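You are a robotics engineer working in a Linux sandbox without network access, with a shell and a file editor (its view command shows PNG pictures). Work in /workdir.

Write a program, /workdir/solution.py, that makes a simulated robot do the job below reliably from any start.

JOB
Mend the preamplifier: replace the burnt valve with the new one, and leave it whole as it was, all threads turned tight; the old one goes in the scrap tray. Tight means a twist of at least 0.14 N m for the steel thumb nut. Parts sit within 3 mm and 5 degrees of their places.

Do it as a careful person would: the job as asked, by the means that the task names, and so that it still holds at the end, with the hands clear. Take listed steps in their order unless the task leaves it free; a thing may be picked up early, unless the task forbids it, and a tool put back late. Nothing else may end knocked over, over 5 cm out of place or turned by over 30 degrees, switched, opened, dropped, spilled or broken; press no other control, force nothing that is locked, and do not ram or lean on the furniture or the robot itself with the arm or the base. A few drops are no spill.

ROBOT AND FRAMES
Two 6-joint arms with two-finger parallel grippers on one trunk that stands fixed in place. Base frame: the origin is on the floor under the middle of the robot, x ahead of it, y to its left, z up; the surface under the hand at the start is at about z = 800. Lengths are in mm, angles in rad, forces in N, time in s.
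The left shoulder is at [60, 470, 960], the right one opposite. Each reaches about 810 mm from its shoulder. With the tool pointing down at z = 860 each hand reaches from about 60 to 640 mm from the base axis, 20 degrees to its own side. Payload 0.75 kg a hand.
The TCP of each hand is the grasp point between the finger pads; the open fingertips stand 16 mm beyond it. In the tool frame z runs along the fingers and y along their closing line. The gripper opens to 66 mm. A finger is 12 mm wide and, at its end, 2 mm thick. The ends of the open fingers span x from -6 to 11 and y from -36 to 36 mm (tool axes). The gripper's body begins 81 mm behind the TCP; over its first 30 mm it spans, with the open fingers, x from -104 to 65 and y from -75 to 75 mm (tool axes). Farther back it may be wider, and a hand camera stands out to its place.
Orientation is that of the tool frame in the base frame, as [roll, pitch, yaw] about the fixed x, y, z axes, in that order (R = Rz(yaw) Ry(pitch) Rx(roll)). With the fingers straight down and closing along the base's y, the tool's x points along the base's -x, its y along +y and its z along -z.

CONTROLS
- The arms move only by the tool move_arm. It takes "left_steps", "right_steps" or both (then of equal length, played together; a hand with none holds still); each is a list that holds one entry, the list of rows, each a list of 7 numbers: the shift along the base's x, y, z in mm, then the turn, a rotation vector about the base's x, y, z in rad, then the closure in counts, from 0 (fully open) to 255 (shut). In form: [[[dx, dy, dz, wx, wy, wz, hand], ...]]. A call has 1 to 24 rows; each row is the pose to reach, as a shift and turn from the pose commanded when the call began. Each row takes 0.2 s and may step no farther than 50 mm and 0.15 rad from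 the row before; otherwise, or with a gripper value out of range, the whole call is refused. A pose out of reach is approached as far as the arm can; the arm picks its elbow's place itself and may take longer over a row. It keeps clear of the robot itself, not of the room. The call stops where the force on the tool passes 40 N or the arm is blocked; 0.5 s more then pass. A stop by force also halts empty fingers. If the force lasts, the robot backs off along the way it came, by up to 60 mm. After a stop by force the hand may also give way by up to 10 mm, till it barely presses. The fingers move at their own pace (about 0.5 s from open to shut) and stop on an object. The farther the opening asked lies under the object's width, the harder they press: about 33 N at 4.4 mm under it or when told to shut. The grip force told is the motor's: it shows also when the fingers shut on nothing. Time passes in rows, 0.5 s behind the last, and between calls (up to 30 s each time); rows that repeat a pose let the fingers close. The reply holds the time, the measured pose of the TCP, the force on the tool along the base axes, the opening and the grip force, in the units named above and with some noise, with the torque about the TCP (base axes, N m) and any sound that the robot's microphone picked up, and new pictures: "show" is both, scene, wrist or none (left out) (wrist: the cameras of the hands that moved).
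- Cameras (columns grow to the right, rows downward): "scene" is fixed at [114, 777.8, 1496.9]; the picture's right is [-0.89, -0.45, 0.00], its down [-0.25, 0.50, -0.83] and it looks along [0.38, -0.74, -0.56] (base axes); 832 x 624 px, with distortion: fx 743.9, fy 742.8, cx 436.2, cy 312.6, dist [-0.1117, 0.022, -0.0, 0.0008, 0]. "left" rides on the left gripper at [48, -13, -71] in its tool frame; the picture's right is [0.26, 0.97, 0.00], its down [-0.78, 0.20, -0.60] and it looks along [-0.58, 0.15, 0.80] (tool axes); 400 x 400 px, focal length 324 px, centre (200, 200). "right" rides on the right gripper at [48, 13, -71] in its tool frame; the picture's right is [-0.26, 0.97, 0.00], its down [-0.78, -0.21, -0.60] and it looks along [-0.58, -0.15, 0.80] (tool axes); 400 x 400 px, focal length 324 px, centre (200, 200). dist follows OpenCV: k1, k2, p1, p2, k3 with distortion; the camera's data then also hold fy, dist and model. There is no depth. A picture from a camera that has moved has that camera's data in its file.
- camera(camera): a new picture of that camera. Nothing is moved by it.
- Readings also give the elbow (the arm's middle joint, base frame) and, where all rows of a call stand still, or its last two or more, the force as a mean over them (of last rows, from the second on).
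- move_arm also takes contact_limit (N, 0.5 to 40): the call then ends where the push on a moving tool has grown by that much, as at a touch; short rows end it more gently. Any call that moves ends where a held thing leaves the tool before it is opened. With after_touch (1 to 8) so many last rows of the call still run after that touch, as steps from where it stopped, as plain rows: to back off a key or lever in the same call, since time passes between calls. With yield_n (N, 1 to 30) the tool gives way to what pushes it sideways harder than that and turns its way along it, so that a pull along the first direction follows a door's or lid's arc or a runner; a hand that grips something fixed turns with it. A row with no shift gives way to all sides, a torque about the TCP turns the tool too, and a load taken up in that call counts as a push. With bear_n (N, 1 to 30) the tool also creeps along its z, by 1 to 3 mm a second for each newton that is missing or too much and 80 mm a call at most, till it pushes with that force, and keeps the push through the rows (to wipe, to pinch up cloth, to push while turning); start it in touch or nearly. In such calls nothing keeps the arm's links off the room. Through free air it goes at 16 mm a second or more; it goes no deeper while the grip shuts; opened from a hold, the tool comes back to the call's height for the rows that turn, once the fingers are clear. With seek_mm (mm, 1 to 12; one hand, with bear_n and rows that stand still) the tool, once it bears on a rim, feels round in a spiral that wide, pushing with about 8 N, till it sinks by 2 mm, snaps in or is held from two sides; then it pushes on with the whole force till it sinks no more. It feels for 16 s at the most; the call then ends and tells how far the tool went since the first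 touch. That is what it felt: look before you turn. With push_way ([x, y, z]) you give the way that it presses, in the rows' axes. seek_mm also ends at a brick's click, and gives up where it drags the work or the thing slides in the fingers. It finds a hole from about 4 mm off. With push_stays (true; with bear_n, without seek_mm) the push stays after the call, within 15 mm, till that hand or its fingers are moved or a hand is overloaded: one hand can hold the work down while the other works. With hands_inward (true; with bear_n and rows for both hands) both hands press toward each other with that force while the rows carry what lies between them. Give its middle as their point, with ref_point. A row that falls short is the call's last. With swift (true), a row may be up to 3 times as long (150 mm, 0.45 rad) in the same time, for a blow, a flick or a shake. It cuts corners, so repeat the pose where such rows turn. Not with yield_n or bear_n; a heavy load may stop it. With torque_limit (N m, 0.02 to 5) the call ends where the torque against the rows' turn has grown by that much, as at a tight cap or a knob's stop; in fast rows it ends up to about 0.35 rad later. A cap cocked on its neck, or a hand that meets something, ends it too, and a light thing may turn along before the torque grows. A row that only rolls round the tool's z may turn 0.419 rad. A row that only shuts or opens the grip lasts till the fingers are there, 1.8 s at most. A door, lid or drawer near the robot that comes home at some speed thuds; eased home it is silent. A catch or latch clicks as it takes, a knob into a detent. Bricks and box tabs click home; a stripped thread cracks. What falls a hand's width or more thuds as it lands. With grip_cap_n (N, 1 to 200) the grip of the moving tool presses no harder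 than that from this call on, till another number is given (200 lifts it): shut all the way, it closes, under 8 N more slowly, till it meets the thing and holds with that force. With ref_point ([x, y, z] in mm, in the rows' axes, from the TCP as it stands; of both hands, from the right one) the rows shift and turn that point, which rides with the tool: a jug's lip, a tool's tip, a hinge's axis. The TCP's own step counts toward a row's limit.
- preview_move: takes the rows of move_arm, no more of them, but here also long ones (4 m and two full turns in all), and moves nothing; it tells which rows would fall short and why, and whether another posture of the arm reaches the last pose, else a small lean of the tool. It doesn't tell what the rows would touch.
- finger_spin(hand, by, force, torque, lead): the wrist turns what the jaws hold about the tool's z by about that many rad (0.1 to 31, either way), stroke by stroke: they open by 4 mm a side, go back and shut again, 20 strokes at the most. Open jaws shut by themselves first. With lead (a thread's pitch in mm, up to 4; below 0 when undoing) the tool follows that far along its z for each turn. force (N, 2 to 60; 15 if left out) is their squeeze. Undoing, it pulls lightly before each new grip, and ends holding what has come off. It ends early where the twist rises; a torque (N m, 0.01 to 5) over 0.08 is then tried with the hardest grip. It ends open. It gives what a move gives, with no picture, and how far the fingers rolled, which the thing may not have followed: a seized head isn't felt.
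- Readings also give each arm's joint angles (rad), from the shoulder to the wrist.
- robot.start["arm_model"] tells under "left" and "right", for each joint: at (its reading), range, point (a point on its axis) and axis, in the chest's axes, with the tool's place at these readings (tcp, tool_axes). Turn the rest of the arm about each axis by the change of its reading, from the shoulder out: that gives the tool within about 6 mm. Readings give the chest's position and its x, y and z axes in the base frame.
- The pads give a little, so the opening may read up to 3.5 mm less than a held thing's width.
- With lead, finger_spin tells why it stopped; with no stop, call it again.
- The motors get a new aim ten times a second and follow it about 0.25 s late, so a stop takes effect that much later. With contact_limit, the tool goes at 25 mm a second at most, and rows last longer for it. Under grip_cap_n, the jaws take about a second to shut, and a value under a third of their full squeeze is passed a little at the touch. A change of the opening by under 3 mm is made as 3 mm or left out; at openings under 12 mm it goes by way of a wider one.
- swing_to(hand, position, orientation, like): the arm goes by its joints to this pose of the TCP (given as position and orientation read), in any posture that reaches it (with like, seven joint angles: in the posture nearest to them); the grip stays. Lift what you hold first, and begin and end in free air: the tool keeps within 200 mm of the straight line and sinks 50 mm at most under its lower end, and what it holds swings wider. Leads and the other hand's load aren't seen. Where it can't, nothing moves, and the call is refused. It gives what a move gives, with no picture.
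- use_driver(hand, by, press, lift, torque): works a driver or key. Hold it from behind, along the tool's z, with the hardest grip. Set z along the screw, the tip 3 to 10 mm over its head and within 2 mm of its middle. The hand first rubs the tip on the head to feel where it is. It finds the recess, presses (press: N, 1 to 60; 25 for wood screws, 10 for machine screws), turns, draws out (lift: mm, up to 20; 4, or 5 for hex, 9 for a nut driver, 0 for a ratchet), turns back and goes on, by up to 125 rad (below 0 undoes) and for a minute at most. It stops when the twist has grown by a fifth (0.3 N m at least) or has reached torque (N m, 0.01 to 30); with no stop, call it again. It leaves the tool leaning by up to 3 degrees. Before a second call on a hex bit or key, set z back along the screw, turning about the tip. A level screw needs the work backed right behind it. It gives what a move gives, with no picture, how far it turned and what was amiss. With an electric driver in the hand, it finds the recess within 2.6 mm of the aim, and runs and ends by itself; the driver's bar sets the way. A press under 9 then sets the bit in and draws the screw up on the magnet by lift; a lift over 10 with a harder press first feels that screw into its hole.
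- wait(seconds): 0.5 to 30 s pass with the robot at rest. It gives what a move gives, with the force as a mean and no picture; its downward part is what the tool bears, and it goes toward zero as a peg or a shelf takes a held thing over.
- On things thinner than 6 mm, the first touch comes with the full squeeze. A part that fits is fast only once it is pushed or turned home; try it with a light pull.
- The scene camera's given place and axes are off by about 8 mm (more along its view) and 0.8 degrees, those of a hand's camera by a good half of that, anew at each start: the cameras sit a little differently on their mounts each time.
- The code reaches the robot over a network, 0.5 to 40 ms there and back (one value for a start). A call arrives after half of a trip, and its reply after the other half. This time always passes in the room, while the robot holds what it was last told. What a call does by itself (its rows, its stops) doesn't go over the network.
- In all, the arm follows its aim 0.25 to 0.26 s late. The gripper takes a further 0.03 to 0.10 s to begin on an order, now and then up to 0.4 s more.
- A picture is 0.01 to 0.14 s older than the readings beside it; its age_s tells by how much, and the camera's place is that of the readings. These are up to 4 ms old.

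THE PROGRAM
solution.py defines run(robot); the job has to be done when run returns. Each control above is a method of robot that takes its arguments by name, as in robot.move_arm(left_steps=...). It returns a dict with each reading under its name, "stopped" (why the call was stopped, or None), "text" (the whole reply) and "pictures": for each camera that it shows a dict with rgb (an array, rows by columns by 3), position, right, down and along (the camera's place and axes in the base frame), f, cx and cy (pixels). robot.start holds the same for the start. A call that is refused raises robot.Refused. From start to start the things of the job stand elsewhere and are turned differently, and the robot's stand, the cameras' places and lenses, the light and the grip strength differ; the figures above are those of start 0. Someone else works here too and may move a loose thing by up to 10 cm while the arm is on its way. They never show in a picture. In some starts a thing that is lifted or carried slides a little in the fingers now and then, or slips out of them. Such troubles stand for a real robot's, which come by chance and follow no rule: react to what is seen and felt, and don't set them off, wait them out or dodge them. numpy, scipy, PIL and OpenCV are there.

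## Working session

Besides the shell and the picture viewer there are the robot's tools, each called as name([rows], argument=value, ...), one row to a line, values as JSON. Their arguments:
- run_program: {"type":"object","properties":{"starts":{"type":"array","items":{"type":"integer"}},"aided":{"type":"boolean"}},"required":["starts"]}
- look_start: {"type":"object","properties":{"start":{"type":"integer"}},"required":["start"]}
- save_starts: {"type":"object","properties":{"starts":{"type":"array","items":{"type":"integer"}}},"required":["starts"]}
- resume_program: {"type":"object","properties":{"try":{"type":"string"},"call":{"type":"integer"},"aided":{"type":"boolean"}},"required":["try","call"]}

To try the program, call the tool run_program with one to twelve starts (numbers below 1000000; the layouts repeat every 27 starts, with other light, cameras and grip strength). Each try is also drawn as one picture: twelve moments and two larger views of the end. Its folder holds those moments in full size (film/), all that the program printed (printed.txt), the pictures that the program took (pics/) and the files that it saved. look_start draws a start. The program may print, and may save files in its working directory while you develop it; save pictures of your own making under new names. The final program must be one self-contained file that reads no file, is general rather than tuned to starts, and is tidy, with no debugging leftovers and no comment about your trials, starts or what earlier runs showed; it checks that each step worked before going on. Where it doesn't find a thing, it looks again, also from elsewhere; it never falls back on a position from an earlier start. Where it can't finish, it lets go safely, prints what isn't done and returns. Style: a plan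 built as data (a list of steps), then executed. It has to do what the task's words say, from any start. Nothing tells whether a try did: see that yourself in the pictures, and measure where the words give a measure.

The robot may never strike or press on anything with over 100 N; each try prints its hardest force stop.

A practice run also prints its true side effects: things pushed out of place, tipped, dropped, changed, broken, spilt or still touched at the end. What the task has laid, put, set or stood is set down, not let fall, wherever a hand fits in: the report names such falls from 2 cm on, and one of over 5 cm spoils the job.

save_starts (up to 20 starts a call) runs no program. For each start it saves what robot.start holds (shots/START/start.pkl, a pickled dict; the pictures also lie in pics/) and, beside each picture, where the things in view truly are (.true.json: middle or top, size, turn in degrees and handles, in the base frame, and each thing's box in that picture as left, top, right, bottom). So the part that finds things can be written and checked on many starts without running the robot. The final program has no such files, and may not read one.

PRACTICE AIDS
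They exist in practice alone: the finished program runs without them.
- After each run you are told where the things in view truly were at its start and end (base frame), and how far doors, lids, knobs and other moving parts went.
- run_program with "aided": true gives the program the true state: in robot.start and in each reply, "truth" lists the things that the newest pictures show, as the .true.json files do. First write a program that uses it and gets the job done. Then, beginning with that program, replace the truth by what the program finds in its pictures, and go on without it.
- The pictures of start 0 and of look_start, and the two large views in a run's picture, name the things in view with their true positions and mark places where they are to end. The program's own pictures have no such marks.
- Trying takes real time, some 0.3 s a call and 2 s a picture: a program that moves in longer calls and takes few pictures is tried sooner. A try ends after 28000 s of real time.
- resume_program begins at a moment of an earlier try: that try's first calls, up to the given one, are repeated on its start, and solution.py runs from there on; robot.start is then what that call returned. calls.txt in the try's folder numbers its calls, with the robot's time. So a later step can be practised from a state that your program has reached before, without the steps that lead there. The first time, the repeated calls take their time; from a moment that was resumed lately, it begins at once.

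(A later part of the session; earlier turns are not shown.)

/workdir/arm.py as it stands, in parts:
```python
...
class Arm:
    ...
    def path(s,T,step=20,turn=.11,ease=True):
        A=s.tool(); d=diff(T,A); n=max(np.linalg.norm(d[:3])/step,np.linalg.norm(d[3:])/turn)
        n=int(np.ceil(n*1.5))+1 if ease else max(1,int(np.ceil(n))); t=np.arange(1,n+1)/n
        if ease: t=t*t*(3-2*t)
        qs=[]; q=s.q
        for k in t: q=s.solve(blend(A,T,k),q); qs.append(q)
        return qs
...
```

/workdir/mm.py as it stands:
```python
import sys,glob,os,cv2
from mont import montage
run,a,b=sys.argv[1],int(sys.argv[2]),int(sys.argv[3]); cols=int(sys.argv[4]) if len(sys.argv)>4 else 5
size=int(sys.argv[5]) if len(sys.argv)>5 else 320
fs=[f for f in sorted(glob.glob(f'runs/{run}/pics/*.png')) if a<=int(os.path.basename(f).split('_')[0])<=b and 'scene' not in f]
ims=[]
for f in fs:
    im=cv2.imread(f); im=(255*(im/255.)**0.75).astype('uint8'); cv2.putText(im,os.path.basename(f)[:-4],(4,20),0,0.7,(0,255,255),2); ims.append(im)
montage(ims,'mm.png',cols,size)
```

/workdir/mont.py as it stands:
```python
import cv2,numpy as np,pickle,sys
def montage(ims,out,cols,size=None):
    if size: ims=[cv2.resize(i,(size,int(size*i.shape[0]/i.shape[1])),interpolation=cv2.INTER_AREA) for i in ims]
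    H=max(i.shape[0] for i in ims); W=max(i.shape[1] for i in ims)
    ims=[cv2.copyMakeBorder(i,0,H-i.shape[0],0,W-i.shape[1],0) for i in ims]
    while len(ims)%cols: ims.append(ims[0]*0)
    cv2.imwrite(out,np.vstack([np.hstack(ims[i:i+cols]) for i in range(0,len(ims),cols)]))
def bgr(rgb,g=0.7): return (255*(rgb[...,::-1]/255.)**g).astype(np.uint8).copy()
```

View /workdir/mm.png

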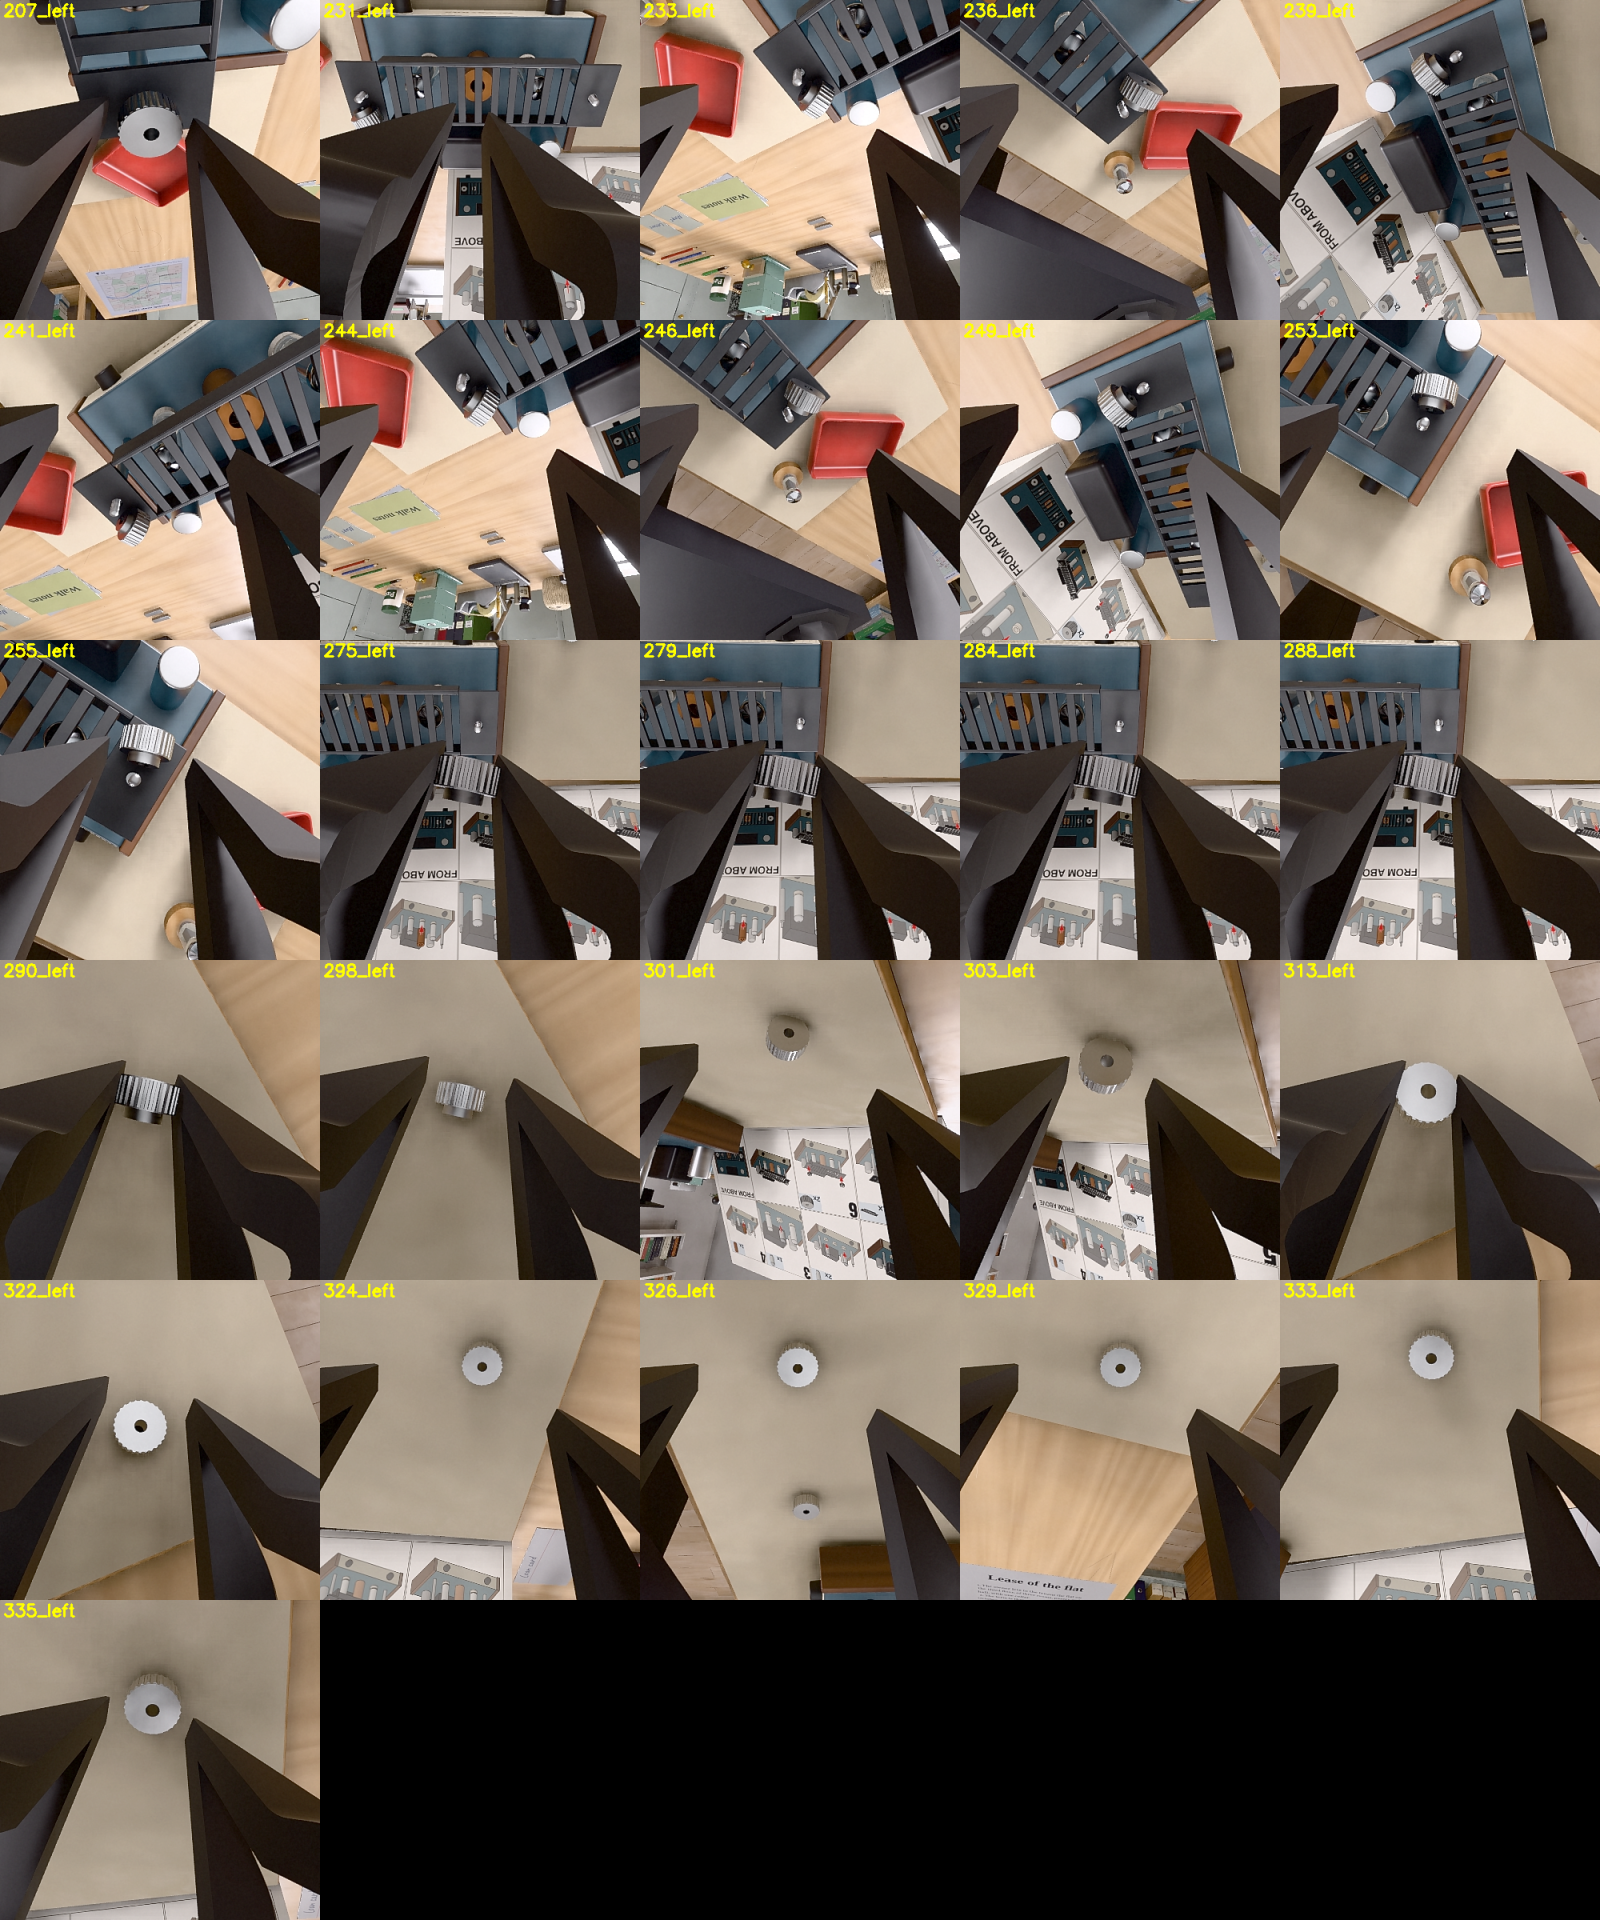

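```bash
cd /workdir && cat devrun.py; echo ------; cat high_test.py; echo ------; cat rep.py; echo -----; cat build.sh; sed -n 100,150p src/20_shapes.py
```

```text
"""Dev harness: traces the job, saves overlays and per-step states."""
import sys,pickle,os,time,traceback
import numpy as np,cv2
import mend as M
np.set_printoptions(precision=1,suppress=True,linewidth=220)
def six(d): return np.round(d*[1,1,1,57.3,57.3,57.3],1)
class Proxy:
    def __init__(s,robot,n=0): s._r=robot; s.n=n; s.start=robot.start; s.Refused=robot.Refused; s.last=robot.start; s.truth={}; s.pics=0; s.drop=None
    def __getattr__(s,k):
        f=getattr(s._r,k)
        def g(**kw):
            dropped=False
            if s.drop and k=='move_arm':
                key=next(n for n in kw if n.endswith('_steps')); rows=[list(r) for r in kw[key][0]]; kw[key]=[rows]
                if s.drop[0]<len(rows):
                    del rows[s.drop[0]+2:]
                    for row in rows[s.drop[0]:]: row[6]=float(s.drop[1])
                    rows+=[rows[-1]]*min(2,24-len(rows)); dropped=True; s.drop=None
                else: s.drop[0]-=len(rows)
            s.n+=1; r=f(**kw)
            if dropped: r['stopped']='DEV DROP'; JOB.busy[0].opening=66*(1-rows[-1][6]/255)
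            s.last={**s.last,**{k:v for k,v in r.items() if k!='pictures' or v}}
            if 'truth' in r and r.get('pictures'): s.truth=r['truth']
            for l in r['text'].split('\n'):
                if l.startswith(('heard','stopped')): log('   !',l[:170])
            return r
        return g
LOG=open('trace.txt','w'); P=None; JOB=None; LAST=[]
def log(*a):
    print(f"{P.n if P else 0:4d} {P.last['time_s'] if P else 0:5.0f}",*a,file=LOG,flush=True)
def overlay(view,shape,cam,tag):
    im=cv2.resize((255*(np.clip(np.exp(view.tone)-25,0,255)[...,::-1]/255.)**.65).astype(np.uint8),None,fx=2,fy=2,interpolation=cv2.INTER_CUBIC)
    o=M.Outline(view,shape,cam)
    if o.count:
        off,w=o.offsets(2)
        for p,d,ww in zip(o.pixels,off,w): cv2.circle(im,tuple(np.round(p*32-8).astype(int)),16,(0,255,0) if ww>0 and abs(d)<1 else (0,0,255),-1,cv2.LINE_AA,4)
    os.makedirs('ov',exist_ok=True); cv2.imwrite(f'ov/{P.n:04d}_{tag}.jpg',im,[1,85])
def tr(name):
    """True pose of the named thing relative to the chassis' socket (aided runs)."""
    T=P.truth if isinstance(P.truth,list) else P.truth.get('things',[])
    key={'left nut':'steel thumb nut','right nut':'steel thumb nut','guard':'valve guard','can':'screening can','tray':'scrap tray'}.get(name,name)
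    return [(t['centre'],t['yaw'],t['tilt']) for t in T if t['name']==key and 'centre' in t]
def held_error(arm):
    """True middle of the held thing less its estimate, in the amplifier's frame; and its true tilt."""
    T=tr(arm.held.name); C=tr('tall valve')
    if not T: return None
    if len(C)==2: ORIGIN[:]=[M.upright(*np.mean([c[0][:2] for c in C],0),0,np.radians(C[0][1]+90))]
    if not ORIGIN: return None
    k=arm.held.kind; est=M.moved(arm.tool()@arm.hold,(0,0,{14:7,17:8,60:30,53:26.5}[k.height]))
    t=min(T,key=lambda t:M.norm(M.moved(M.inv(ORIGIN[0]),t[0])-est)); return M.moved(M.inv(ORIGIN[0]),t[0])-est,t[2]
ORIGIN=[]; DROPS=[]
def true_mid(part):
    C=tr('tall valve')
    if len(C)==2: ORIGIN[:]=[M.upright(*np.mean([c[0][:2] for c in C],0),0,np.radians(C[0][1]+90))]
    return [(M.moved(M.inv(ORIGIN[0]),t[0]).round().tolist(),t[2]) for t in tr(part.name)] if ORIGIN else None
def keep(view,part,cam,ext,**more):
    arm=JOB.busy[0]
    pickle.dump(dict(n=P.n,cam=cam,name=part.name,pic=P.last['pictures'][arm.side],hidden=np.packbits(view.hidden),true=true_mid(part),**more),open(f'ov/{P.n:04d}.{ext}','wb'))
def wrap(cls,name,after):
    f=getattr(cls,name)
    def g(*a,**k):
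        pre=after(None,a,k,True); r=f(*a,**k); after(r,a,k,False,pre); return r
    setattr(cls,name,g)
def hooks():
    def sight(r,a,k,first,pre=None):
        if first: return a[0].tool()
        r=LAST[0]; log('  sight',a[0].side,round(r.support,2),r.count,six(M.between(a[0].tool(),pre)),'at',a[0].tool()[:3,3]); overlay(a[1],a[2],r.frame,'amp')
        pickle.dump(dict(n=P.n,side=a[0].side,cam=a[0].camera(),fit=r,hidden=np.packbits(a[1].hidden),pic=P.last['pictures'][a[0].side],mounted=[t.name for t in JOB.things.values() if t.state=='mounted']),open(f'ov/{P.n:04d}.amp','wb'))
    wrap(M.Arm,'sight',sight)
    def camera(r,a,k,first,pre=None):
        if not first: LAST[:]=[r]
    wrap(M,'fit_camera',camera)
    def slide(r,a,k,first,pre=None):
        if first: return
        arm=JOB.busy[0]; foot=M.upright(z=-arm.held.kind.pinch)
        log('  slide',f'{r.support:.2f} {six(M.between(M.inv(a[3])@r.frame@foot,foot))}','err',held_error(arm)); overlay(a[0],a[1],M.inv(r.frame)@a[2],'slide')
        pickle.dump(dict(n=P.n,mount=a[2],guess=a[3],name=arm.held.name,width=float(arm.width),pic=P.last['pictures'][arm.side],hidden=np.packbits(a[0].hidden),truth=P.truth,tool=arm.tool()),open(f'ov/{P.n:04d}.slide','wb'))
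    wrap(M,'fit_slide',slide)
    def thing(r,a,k,first,pre=None):
        if first: return
        if a[4]!=24: return
        d=M.between(r.frame,a[3]); log('  thing',round(r.support,2),r.count,six(d),'mid',a[1].middle(r.frame),'lean',round(M.lean_of(r.frame)*57.3),true_mid(a[1]) if a[1].state in ('lost','fallen') else '')
        overlay(a[0],a[1].shape,M.inv(r.frame)@a[2],'thing'+('B' if os.path.exists(f'ov/{P.n:04d}_thing.jpg') else ''))
        keep(a[0],a[1],a[2],'pkl' if not os.path.exists(f'ov/{P.n:04d}.pkl') else 'pklB',guess=a[3],frame=r.frame)
    wrap(M,'fit_part',thing)
    def joint(r,a,k,first,pre=None):
        if first: return
        log('  joint','sq' if len(a)>3 else '  ',len(a[0]),round(r.least,2),'mid',a[1].middle(r.frame),'z',np.round(r.frame[:3,2],2).tolist(),true_mid(a[1]))
        if not os.path.exists(f'ov/{P.n:04d}.joint'): keep(a[0][-1][0],a[1],a[0][-1][1],'joint',guess=a[2],frame=r.frame,k=len(a[0]),things=JOB.things)
    wrap(M,'fit_jointly',joint)
    def likely(r,a,k,first,pre=None):
        if first: return time.time()
        log('  likely',round(time.time()-pre,1),[(a[1].middle(p).round().tolist(),round(M.lean_of(p)*57.3)) for p in r[:1]],true_mid(a[1])); keep(a[0],a[1],a[2],'search',things=JOB.things)
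    wrap(M,'likely_places',likely)
    def rise(r,a,k,first,pre=None):
        if not first: log('  rise',r)
    wrap(M,'rise_seen',rise)
    def covered(r,a,k,first,pre=None):
        if not first: log('  covered',round(r,3))
    wrap(M,'share_covered',covered)
    follow0=M.Arm.follow
    def dropping(arm,path,opening=None):
        if arm.held and len(path)>8 and DROPS and DROPS[0][0]==arm.held.name and JOB.step>=DROPS[0][1] and M.norm(M.between(arm.tool(path[-1]),arm.tool())[:2])>60:
            P.drop=[max(1,int(DROPS.pop(0)[2]*len(path))),255*max(0,1-(arm.width+12)/66)]
        return follow0(arm,path,opening)
    M.Arm.follow=dropping
    def trim(r,a,k,first,pre=None):
        pt=a[2] if len(a)>2 else M.PINCH; e=six(M.between(a[0].tool()@pt,a[1]@pt))
        if first: return e,P.n
        if P.n>pre[1] and k.get('yaw_tolerance')!=1: log('  trim',pre[0],'->',e,P.n-pre[1],r)
    wrap(M.Arm,'trim',trim)
    def follow(r,a,k,first,pre=None):
        if first: return a[0].aim.copy(),a[0].joints.copy()
        arm=a[0]; pickle.dump(dict(n=P.n,side=arm.side,path=np.array(a[1]),aim0=pre[0],q0=pre[1],aim=arm.aim,q=arm.joints,load=arm.load(),held=arm.held and arm.held.name),open('follow.pkl','ab'))
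    wrap(M.Arm,'follow',follow)
    def send(r,a,k,first,pre=None):
        if first: return a[0].aim.copy(),a[0].joints.copy()
        arm=a[0]; pickle.dump(dict(n=P.n,side=arm.side,aims=np.array(a[1]),aim0=pre[0],q0=pre[1],aim=arm.aim,q=arm.joints,load=arm.load(),stop=r,width=float(arm.width),t=P.last['time_s']),open('send.pkl','ab'))
    wrap(M.Arm,'send',send)
    def pull(r,a,k,first,pre=None):
        if not first: log('  pull',a[2],(a[0].tool()@M.PINCH)[:3,3],a[0].force,a[0].width,'lifting',round(a[0].lifting(),1))
    wrap(M.Arm,'pull',pull)
    def roll(r,a,k,first,pre=None):
        if not first and a[2]==0: log('  roll',round(a[1],3),'STOP' if r else '',k.get('pace',''),(a[0].tool()@M.PINCH)[:3,3],a[0].force,'twist',round(a[0].twist(),2),a[0].width,'q6',round(a[0].joints[5],3))
    wrap(M.Arm,'roll',roll)
    def land(r,a,k,first,pre=None):
        if not first: log('  land',round(a[1],1),six(M.between(a[0].tool()@a[0].hold,a[0].held.seat))[:3] if a[0].held else '',a[0].force)
    wrap(M.Arm,'land',land)
    def touch(r,a,k,first,pre=None):
        if not first: log('  touch',round(r,1),six(M.between(M.inv(a[3])@a[1].tool()@a[1].hold,np.eye(4))),'seat',(a[1].tool()@a[1].hold)[:2,3]-a[2].seat[:2,3])
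    wrap(M.Job,'touch',touch)
    def mount(r,a,k,first,pre=None):
        if first: return a[0].mount
        log('  mount',six(M.between(a[0].mount,pre)))
    wrap(M.Arm,'fit_mount',mount)
    for n in 'take shut lift release set_down unscrew unplug hover enter settle screw_down tighten'.split():
        def step(r,a,k,first,pre=None,n=n):
            arm,t=a[1],a[2]
            if not first: log(' ',n,t.name,arm.side,'pinch',(arm.tool()@M.PINCH)[:3,3],'yaw',round(M.heading(-arm.tool()[:,0])*57.3),'tilt',round(np.degrees(np.arccos(-(arm.tool()@M.PINCH)[2,2]))),arm.force,arm.width,tr(t.name) if n in('set_down','take') else '')
        wrap(M.Job,n,step)
    def tray(r,a,k,first,pre=None):
        if not first: log('  tray',r[1],None if r[0] is None else (r[0][:3,3],round(M.heading(r[0][:,0])*57.3)),tr('tray'))
    wrap(M,'red_tray',tray)
    init=M.Mishap.__init__
    def mishap(s,*a): init(s,*a); log('MISHAP',*a)
    M.Mishap.__init__=mishap
def save(job,index):
    for a in job.arms: a.robot=None
    keep=[a.reply for a in job.arms]
    for a in job.arms: a.reply={'text':'','stopped':None}
    pickle.dump((P.n,index,job),open(f'state_{index}.pkl','wb'))
    for a,k in zip(job.arms,keep): a.robot=P; a.reply=k
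def run(robot,resume=None,until=99,script=None,attempts=3,drops=()):
    global P,JOB
    hooks(); index=0; DROPS[:]=drops
    if resume:
        n,index,job=pickle.load(open(f'/workdir/runs/{resume[0]}/state_{resume[1]}.pkl','rb')); P=Proxy(robot,n)
        for a in job.arms:
            a.robot=P; d=np.abs(np.delete(robot.start[a.side+'_joint angles'],2)-a.joints).max()
            if d>0.01: print('RESUME MISMATCH',a.side,round(d,3))
            if not hasattr(a,'extra_sag'): a.extra_sag,a.aim_doubt,a.friction=np.zeros(6),M.spread([1]*3,[.003]*3,[0.003]*6),np.full((2,6),.85)
        for t in job.things.values():
            if t.kind: t.kind=M.things_of_the_job()[t.name].kind; t.shape=t.kind.shape
        job.things['amplifier'].shape=M.chassis_shape(); job.tries=0; job.things.setdefault('stand',M.Thing('stand',M.stand_shape(),job.left.base)); job.things['bench'].shape=M.bench_shape()
    else: P=Proxy(robot); job=M.Job(P)
    JOB=job; M.ATTEMPTS=attempts; t0=time.time()
    try:
        if script: script(job); index=until=-1
        for i in range(index,min(until,len(M.PLAN))):
            job.step=i; save(job,i); log('STEP',i,*M.PLAN[i])
            if not job.attempt(*M.PLAN[i]):
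                print('NOT DONE',M.PLAN[i]); job.give_up(); break
        else: save(job,99); print('DONE')
    except Exception: print(traceback.format_exc()[-200:]); log(traceback.format_exc())
    print('calls',P.n,'time',P.last['time_s'],'real',round(time.time()-t0))
------
"""Dev: grip tall loose parts too high without telling the program."""
import devrun, mend as M
def run(robot,resume,until,by=14,names=('new valve','can')):
    shut=M.Job.shut; done=set()
    def high(job,arm,thing):
        cheat=thing.name in names and thing.state=='loose' and thing.name not in done
        if cheat: done.add(thing.name); goal=M.raised(arm.tool(),by); arm.go(goal); arm.trim(goal); arm.relax()
        shut(job,arm,thing)
        if cheat: arm.hold=arm.hold@M.upright(z=by)
    M.Job.shut=high
    devrun.run(robot,resume=resume,until=until,attempts=3)
------
import sys,glob,pickle,re,numpy as np
from mend import *
for d in sorted(sum([glob.glob(f'runs/{r}*') for r in sys.argv[1:]],[])):
    L=open(d+'/trace.txt').read().split('\n'); out=[]; step=-1; S={}
    for l in L:
        w=l.split()
        if len(w)<3: continue
        if w[2]=='STEP': step=int(w[3]); S[step]=dict(n=int(w[0]),touch=0,mis=0,pull=0,low=1)
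        elif step>=0:
            s=S[step]; s['end']=int(w[0])
            if w[2]=='touch': s['touch']+=1
            if w[2]=='MISHAP': s['mis']+=1
            if w[2]=='pull': s['pull']=max(s['pull'],abs(float(w[3])))
            if w[2]=='sight' and int(w[5])>200: s['low']=min(s['low'],float(w[4]))
    B={}
    for k in list(range(1,12))+[99]:
        try: B[k]=inv(pickle.load(open(f'{d}/state_{k}.pkl','rb'))[2].left.base)
        except Exception: pass
    ks=sorted(B)
    print(d[5:]); print('  calls',[S[k].get('end',0)-S[k]['n'] for k in S]); print('  touch',[S[k]['touch'] for k in S if k>=5],'pull',[S[k]['pull'] for k in S if 3<=k<=7],'low',min(S[k]['low'] for k in S),'rise',[l.split()[3] for l in L if ' rise ' in l],'cov',[l.split()[3] for l in L if ' covered ' in l])
    print('  drift',[tuple((B[b][:2,3]-B[a][:2,3]).round().astype(int).tolist()) for a,b in zip(ks,ks[1:])])
    for l in L:
        if 'MISHAP' in l: print('   ',l[:130])
-----
#!/bin/bash
cd /workdir && cat src/[0-9]*.py > mend.py && python3 -m py_compile mend.py
        above = z - np.r_[self.boxes[:, 5], self.cylinders[:, 4]]
        return np.hypot(np.maximum(aside, 0), np.maximum(above, 0))

    def tops(self, points):
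        """The height of the highest box under each point."""
        flat = points[:, None, :2]
        over = ((flat > self.boxes[:, :2] - 4) & (flat < self.boxes[:, 3:5] + 4)).all(-1)
        return np.where(over, self.boxes[:, 5], -TABLE).max(1, initial=-TABLE)


def chassis_shape():
    shape, plate, cheek = Shape(), 859.4, 860.5
    shape.box((-44, 105), (-110, 110), (BOARD, plate))
    shape.line((-44, 110, plate), (-44, -110, plate), 90, BLUER)
    shape.line((105, -110, plate), (105, 110, plate), 70, BLUER)
    shape.box((61, 102), (-42, 42), (plate, 909))                       # transformer
    shape.cylinder(0, 0, 11.65, plate, 866.7)                           # socket
    shape.ring(0, 0, 866.7, 11.65)
    shape.ring(0, 0, 866.7, 6.45, 30)
    for side in (-1, 1):
        inner, outer = 110 * side, 119.8 * side
        shape.box((-46, 106.5), (inner, outer), (BOARD, cheek))         # wooden cheek
        shape.line((-44, inner, cheek), (105, inner, cheek), 60, -side * BLUER)
        shape.line((-46, outer, cheek), (106.5, outer, cheek), 60)
        shape.line((-46, outer, BOARD), (106.5, outer, BOARD), 30)
        for x, y in ((-46, inner), (-46, outer), (106.5, outer)):
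            shape.line((x, y, BOARD + 3), (x, y, cheek - 2), 14)
        shape.box((-57, -44), (66 * side, 86 * side), (829, 849))       # knob
        shape.cylinder(80.5, 78 * side, 13.3, plate, 901.8)             # capacitor
        shape.ring(80.5, 78 * side, 901.8, 13.3, 32)
        shape.cylinder(0, 90 * side, 4.6, plate, 940, 20)               # post and its stud
        shape.cylinder(0, 90 * side, 2.5, 940, 953)
        for radius, top in ((10.7, 922), (8, 929), (4, 933)):           # tall valve
            shape.cylinder(0, 50 * side, radius, plate, top)
    return shape


def guard_shape():
    shape, top = Shape(), 16.8
    for side in (-1, 1):
        shape.box((75 * side, 105 * side), (-25.9, 25.9), (top - 1.5, top))
        shape.box((-75, 75), (23 * side, 26 * side), (0.5, top))
        shape.line((105 * side, -25.9, top), (105 * side, 25.9, top), 20)
        shape.line((75 * side, -23, top), (75 * side, 23, top), 16)
        shape.line((-105, 25.9 * side, top), (105, 25.9 * side, top), 64)
        shape.line((-75, 26 * side, 0.5), (75, 26 * side, 0.5), 50)
    for x in 13.2 * np.arange(-5, 6):
        shape.box((x - 3, x + 3), (-23, 23), (15.5, 17))
        for side in (-3, 3):
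            shape.line((x + side, -23, 17), (x + side, 23, 17), 5)
    return shape
```

```bash
cd /workdir && ls runs/094_start410/pics/*.png | sed 's/.*\///;s/.png//' | tr '\n' ' '; python3 mm.py 094_start410 480 800 6 266
```

```text
000_left 000_right 000_scene 002_left 004_left 006_left 008_right 011_right 013_right 016_left 018_left 021_left 025_left 031_right 034_right 036_right 040_left 043_left 054_left 074_left 091_left 116_left 122_left 125_left 127_left 139_left 155_left 176_left 194_left 200_left 204_left 206_left 219_left 225_left 227_left 229_left 242_left 249_left 251_left 253_left 274_left 280_left 286_right 288_right 305_right 312_right 313_right 318_left 320_left 335_left 337_left 367_left 369_left 379_left 381_left 396_left 398_left 407_left 409_left 429_left 432_left 434_left 453_left 456_left 458_left 482_left 485_left 487_left 503_left 506_left 508_left 522_left 525_left 527_left 545_left 547_left 558_left 560_left 595_left 625_left 636_left 647_left 664_left 681_left 683_left 685_left 694_left 696_left 738_left 744_left 786_left 791_left 836_left 849_left 885_left 913_left 916_left 919_right 920_right 
```

View /workdir/mm.png

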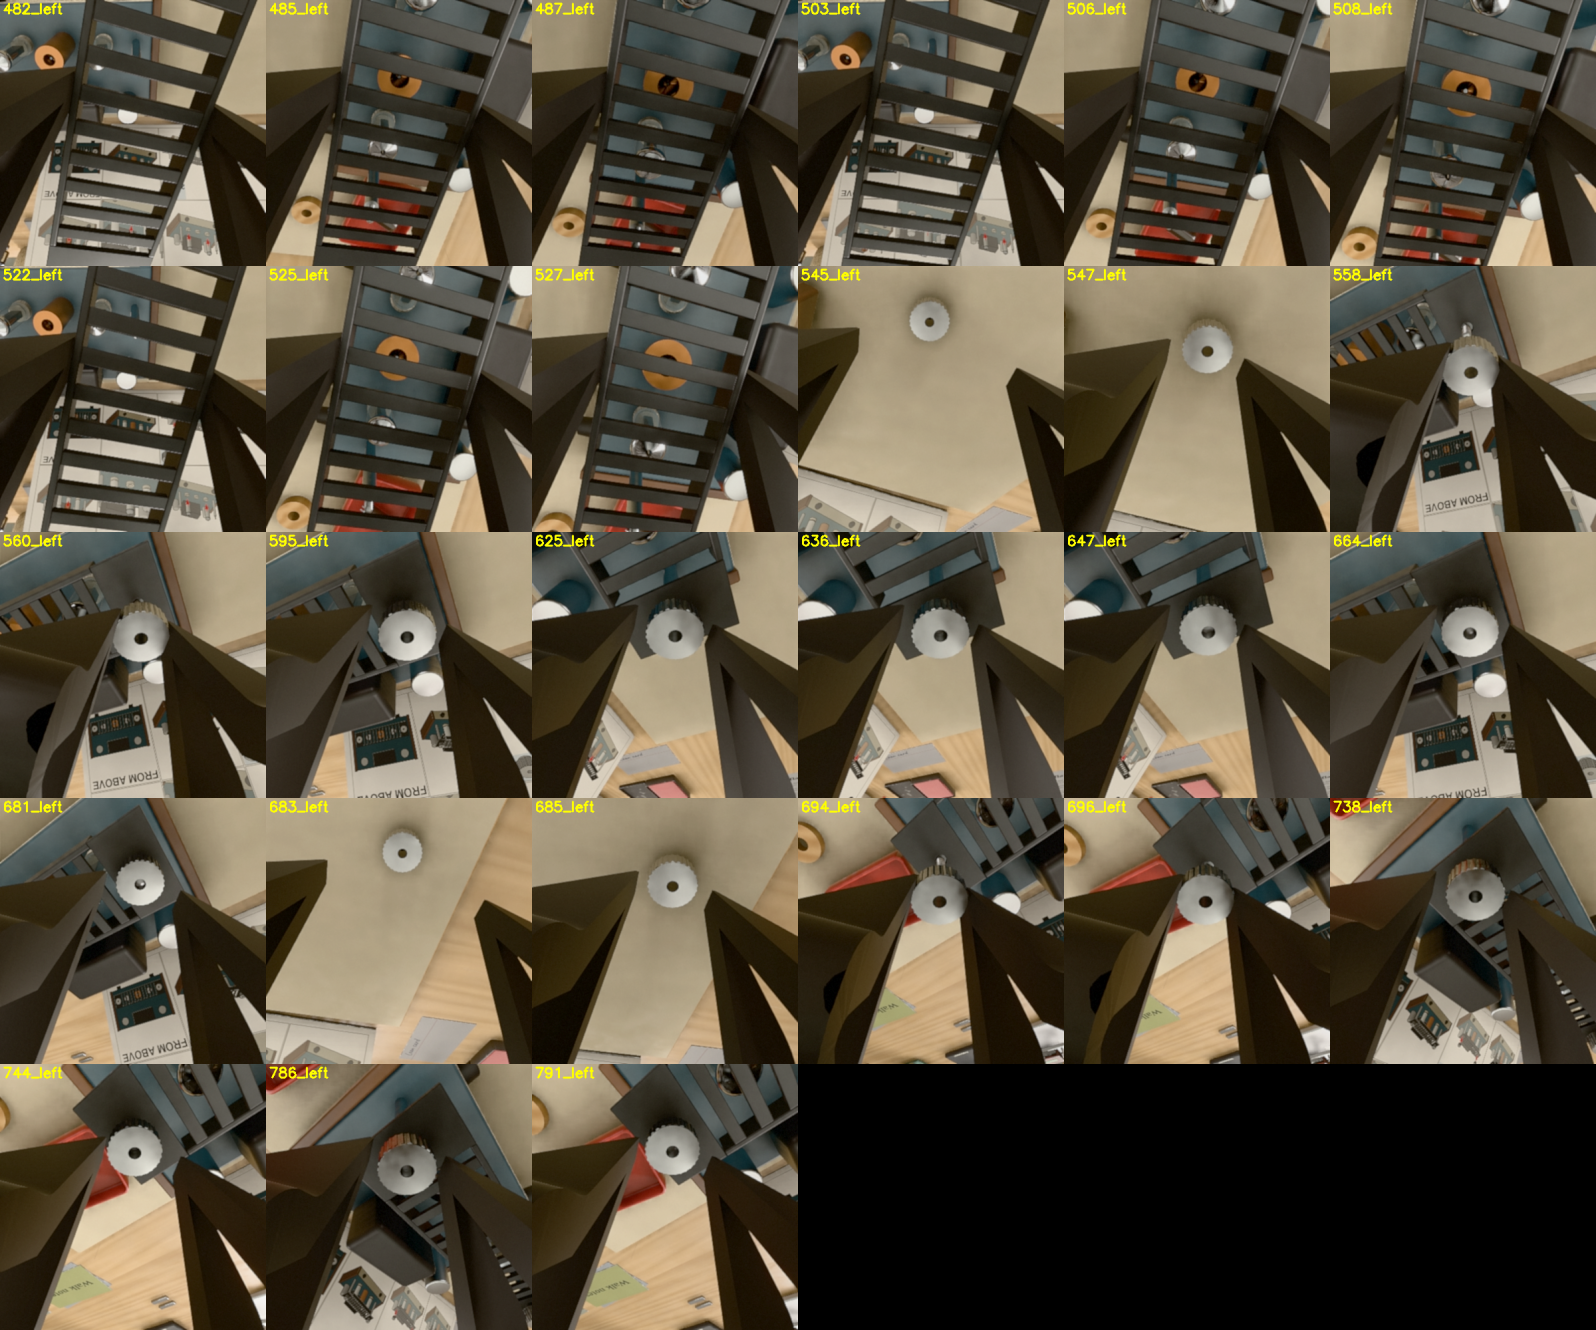

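```bash
cd /workdir && cp mend.py final_094.py && cp -r src src_094 && cat > solution.py <<'E'
import sys; sys.path.insert(0,'/workdir')
def run(robot):
    import devrun
    devrun.run(robot,attempts=6,until=9)
E
```

```text
(no output)
```

run_program(starts=[410,400,408,308], aided=true)

```text
start 410: the program ran to its end; ended at 627 s after 414 calls; force stops 0; side effects: none; picture: runs/095_start410/film.png
truly, at the start (base frame, mm): valve guard middle [390.0, 115.0, 933.0], turned -90.0 degrees; tall valve middle [390.0, 165.0, 898.0], turned -90.0 degrees; tall valve middle [390.0, 65.0, 898.0], turned -90.0 degrees; new valve middle [310.0, -95.0, 846.0], turned 90.0 degrees; screening can middle [390.0, 115.0, 891.0], turned -90.0 degrees; steel thumb nut middle [390.0, 205.0, 949.0], turned -90.0 degrees; steel thumb nut middle [390.0, 25.0, 949.0], turned -90.0 degrees; scrap tray top [410.0, -80.0, 819.0], turned 77.0 degrees; preamplifier chassis middle [414.0, 115.0, 884.0], turned -90.0 degrees; scrap tray middle [410.0, -80.0, 828.0], turned 77.0 degrees; repair board middle [380.0, 145.0, 813.0], turned -90.0 degrees; preamplifier leaflet middle [645.0, 247.0, 933.0], turned -92.0 degrees
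truly, at the end (base frame, mm): valve guard middle [382.0, 121.0, 933.0], turned -91.0 degrees; tall valve middle [384.0, 170.0, 898.0], turned -91.0 degrees; tall valve middle [382.0, 70.0, 898.0], turned -91.0 degrees; new valve middle [383.0, 120.0, 889.0], turned 60.0 degrees; screening can middle [383.0, 120.0, 891.0], turned -91.0 degrees; steel thumb nut middle [319.0, 302.0, 822.0], turned 38.0 degrees; steel thumb nut middle [316.0, 434.0, 822.0], turned -127.0 degrees; burnt valve middle [415.0, -85.0, 829.0], turned 59.0 degrees; preamplifier chassis middle [407.0, 120.0, 884.0], turned -91.0 degrees; repair board middle [380.0, 145.0, 813.0], turned -90.0 degrees; scrap tray middle [410.0, -80.0, 828.0], turned 77.0 degrees; preamplifier leaflet middle [645.0, 247.0, 933.0], turned -92.0 degrees; map sheet middle [350.0, -580.0, 800.0], its own corners [[455.0, -431.0, 800.0], [245.0, -431.0, 800.0], [245.0, -728.0, 800.0], [455.0, -728.0, 800.0]], 100% lying open; box tag middle [600.0, -460.0, 800.0], turned -86.0 degrees
put_on guard: the guard catches on the way down
put_on guard: the guard catches on the way down
DONE
calls 414 time 626.7 real 717

start 400: the program ran to its end; ended at 564 s after 386 calls; force stops 0; side effects: none; picture: runs/095_start400/film.png
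truly, at the start (base frame, mm): valve guard middle [390.0, 165.0, 933.0], turned -90.0 degrees; tall valve middle [390.0, 215.0, 898.0], turned -90.0 degrees; tall valve middle [390.0, 115.0, 898.0], turned -90.0 degrees; new valve middle [310.0, -45.0, 846.0], turned 90.0 degrees; screening can middle [390.0, 165.0, 891.0], turned -90.0 degrees; steel thumb nut middle [390.0, 255.0, 949.0], turned -90.0 degrees; steel thumb nut middle [390.0, 75.0, 949.0], turned -90.0 degrees; burnt valve middle [390.0, 165.0, 889.0], turned -90.0 degrees; scrap tray top [415.0, -46.0, 819.0], turned -15.0 degrees; preamplifier chassis middle [414.0, 165.0, 884.0], turned -90.0 degrees; map sheet middle [350.0, -530.0, 800.0], its own corners [[455.0, -381.0, 800.0], [245.0, -381.0, 800.0], [245.0, -678.0, 800.0], [455.0, -678.0, 800.0]], 100% lying open; repair board middle [380.0, 195.0, 813.0], turned -90.0 degrees; preamplifier leaflet middle [640.0, 319.0, 933.0], turned -90.0 degrees
truly, at the end (base frame, mm): valve guard middle [381.0, 171.0, 933.0], turned -91.0 degrees; tall valve middle [382.0, 220.0, 898.0], turned -91.0 degrees; tall valve middle [381.0, 120.0, 898.0], turned -91.0 degrees; new valve middle [381.0, 170.0, 889.0], turned 75.0 degrees; screening can middle [382.0, 170.0, 891.0], turned -93.0 degrees; steel thumb nut middle [320.0, 351.0, 822.0], turned 39.0 degrees; steel thumb nut middle [313.0, 485.0, 822.0], turned -112.0 degrees; burnt valve middle [394.0, -58.0, 829.0], turned 132.0 degrees; scrap tray top [415.0, -46.0, 819.0], turned -15.0 degrees; preamplifier chassis middle [406.0, 170.0, 884.0], turned -91.0 degrees; repair board middle [380.0, 195.0, 813.0], turned -90.0 degrees; scrap tray middle [415.0, -46.0, 828.0], turned -15.0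 degrees; preamplifier leaflet middle [640.0, 319.0, 933.0], turned -90.0 degrees; map sheet middle [350.0, -530.0, 800.0], its own corners [[455.0, -381.0, 800.0], [245.0, -381.0, 800.0], [245.0, -678.0, 800.0], [455.0, -678.0, 800.0]], 100% lying open; box tag middle [600.0, -410.0, 800.0], turned -86.0 degrees; box tag middle [600.0, -485.0, 800.0], turned -95.0 degrees
DONE
calls 386 time 564.1 real 647

start 408: the program ran to its end; ended at 604 s after 399 calls; force stops 0; side effects: none; picture: runs/095_start408/film.png
truly, at the start (base frame, mm): valve guard middle [440.0, 215.0, 933.0], turned -90.0 degrees; tall valve middle [440.0, 265.0, 898.0], turned -90.0 degrees; tall valve middle [440.0, 165.0, 898.0], turned -90.0 degrees; new valve middle [360.0, 5.0, 846.0], turned 90.0 degrees; screening can middle [440.0, 215.0, 891.0], turned -90.0 degrees; steel thumb nut middle [440.0, 305.0, 949.0], turned -90.0 degrees; steel thumb nut middle [440.0, 125.0, 949.0], turned -90.0 degrees; burnt valve middle [440.0, 215.0, 889.0], turned -90.0 degrees; preamplifier chassis middle [464.0, 215.0, 884.0], turned -90.0 degrees; repair board middle [430.0, 245.0, 813.0], turned -90.0 degrees; map sheet middle [400.0, -480.0, 800.0], its own corners [[505.0, -331.0, 800.0], [295.0, -331.0, 800.0], [295.0, -628.0, 800.0], [505.0, -628.0, 800.0]], 100% lying open; preamplifier leaflet middle [697.0, 364.0, 933.0], turned -89.0 degrees
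truly, at the end (base frame, mm): valve guard middle [434.0, 218.0, 933.0], turned -91.0 degrees; tall valve middle [435.0, 267.0, 898.0], turned -91.0 degrees; tall valve middle [434.0, 167.0, 898.0], turned -91.0 degrees; new valve middle [435.0, 217.0, 889.0], turned 90.0 degrees; screening can middle [435.0, 217.0, 891.0], turned -92.0 degrees; steel thumb nut middle [375.0, 399.0, 822.0], turned 51.0 degrees; steel thumb nut middle [369.0, 532.0, 822.0], turned 37.0 degrees; burnt valve middle [470.0, -12.0, 829.0], turned -165.0 degrees; preamplifier chassis middle [459.0, 217.0, 884.0], turned -91.0 degrees; repair board middle [430.0, 245.0, 813.0], turned -90.0 degrees; scrap tray middle [469.0, -9.0, 828.0], turned -19.0 degrees; preamplifier leaflet middle [697.0, 364.0, 933.0], turned -89.0 degrees; map sheet middle [400.0, -480.0, 800.0], its own corners [[505.0, -331.0, 800.0], [295.0, -331.0, 800.0], [295.0, -628.0, 800.0], [505.0, -628.0, 800.0]], 100% lying open
put_on guard: the guard catches on the way down
DONE
calls 399 time 603.9 real 697

start 308: the program ran to its end; ended at 594 s after 403 calls; force stops 0; side effects: none; picture: runs/095_start308/film.png
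truly, at the start (base frame, mm): valve guard middle [440.0, 115.0, 933.0], turned -90.0 degrees; tall valve middle [440.0, 165.0, 898.0], turned -90.0 degrees; tall valve middle [440.0, 65.0, 898.0], turned -90.0 degrees; new valve middle [360.0, -95.0, 846.0], turned 90.0 degrees; screening can middle [440.0, 115.0, 891.0], turned -90.0 degrees; steel thumb nut middle [440.0, 205.0, 949.0], turned -90.0 degrees; steel thumb nut middle [440.0, 25.0, 949.0], turned -90.0 degrees; burnt valve middle [440.0, 115.0, 889.0], turned -90.0 degrees; scrap tray top [450.0, -100.0, 819.0], turned -20.0 degrees; scrap tray middle [450.0, -100.0, 828.0], turned -20.0 degrees; preamplifier chassis middle [464.0, 115.0, 884.0], turned -90.0 degrees; repair board middle [430.0, 145.0, 813.0], turned -90.0 degrees
truly, at the end (base frame, mm): valve guard middle [447.0, 114.0, 933.0], turned -90.0 degrees; tall valve middle [447.0, 163.0, 898.0], turned -90.0 degrees; tall valve middle [448.0, 63.0, 898.0], turned -90.0 degrees; new valve middle [448.0, 113.0, 889.0], turned 137.0 degrees; screening can middle [448.0, 113.0, 891.0], turned -91.0 degrees; steel thumb nut middle [389.0, 300.0, 822.0], turned 51.0 degrees; steel thumb nut middle [397.0, 429.0, 822.0], turned 44.0 degrees; burnt valve middle [448.0, -101.0, 829.0], turned 40.0 degrees; preamplifier chassis middle [472.0, 113.0, 884.0], turned -90.0 degrees; repair board middle [430.0, 145.0, 813.0], turned -90.0 degrees; scrap tray middle [450.0, -100.0, 828.0], turned -20.0 degrees; preamplifier leaflet middle [688.0, 248.0, 933.0], turned -91.0 degrees; map sheet middle [400.0, -580.0, 800.0], its own corners [[505.0, -431.0, 800.0], [295.0, -431.0, 800.0], [295.0, -728.0, 800.0], [505.0, -728.0, 800.0]], 100%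 lying open
DONE
calls 403 time 593.8 real 669
```

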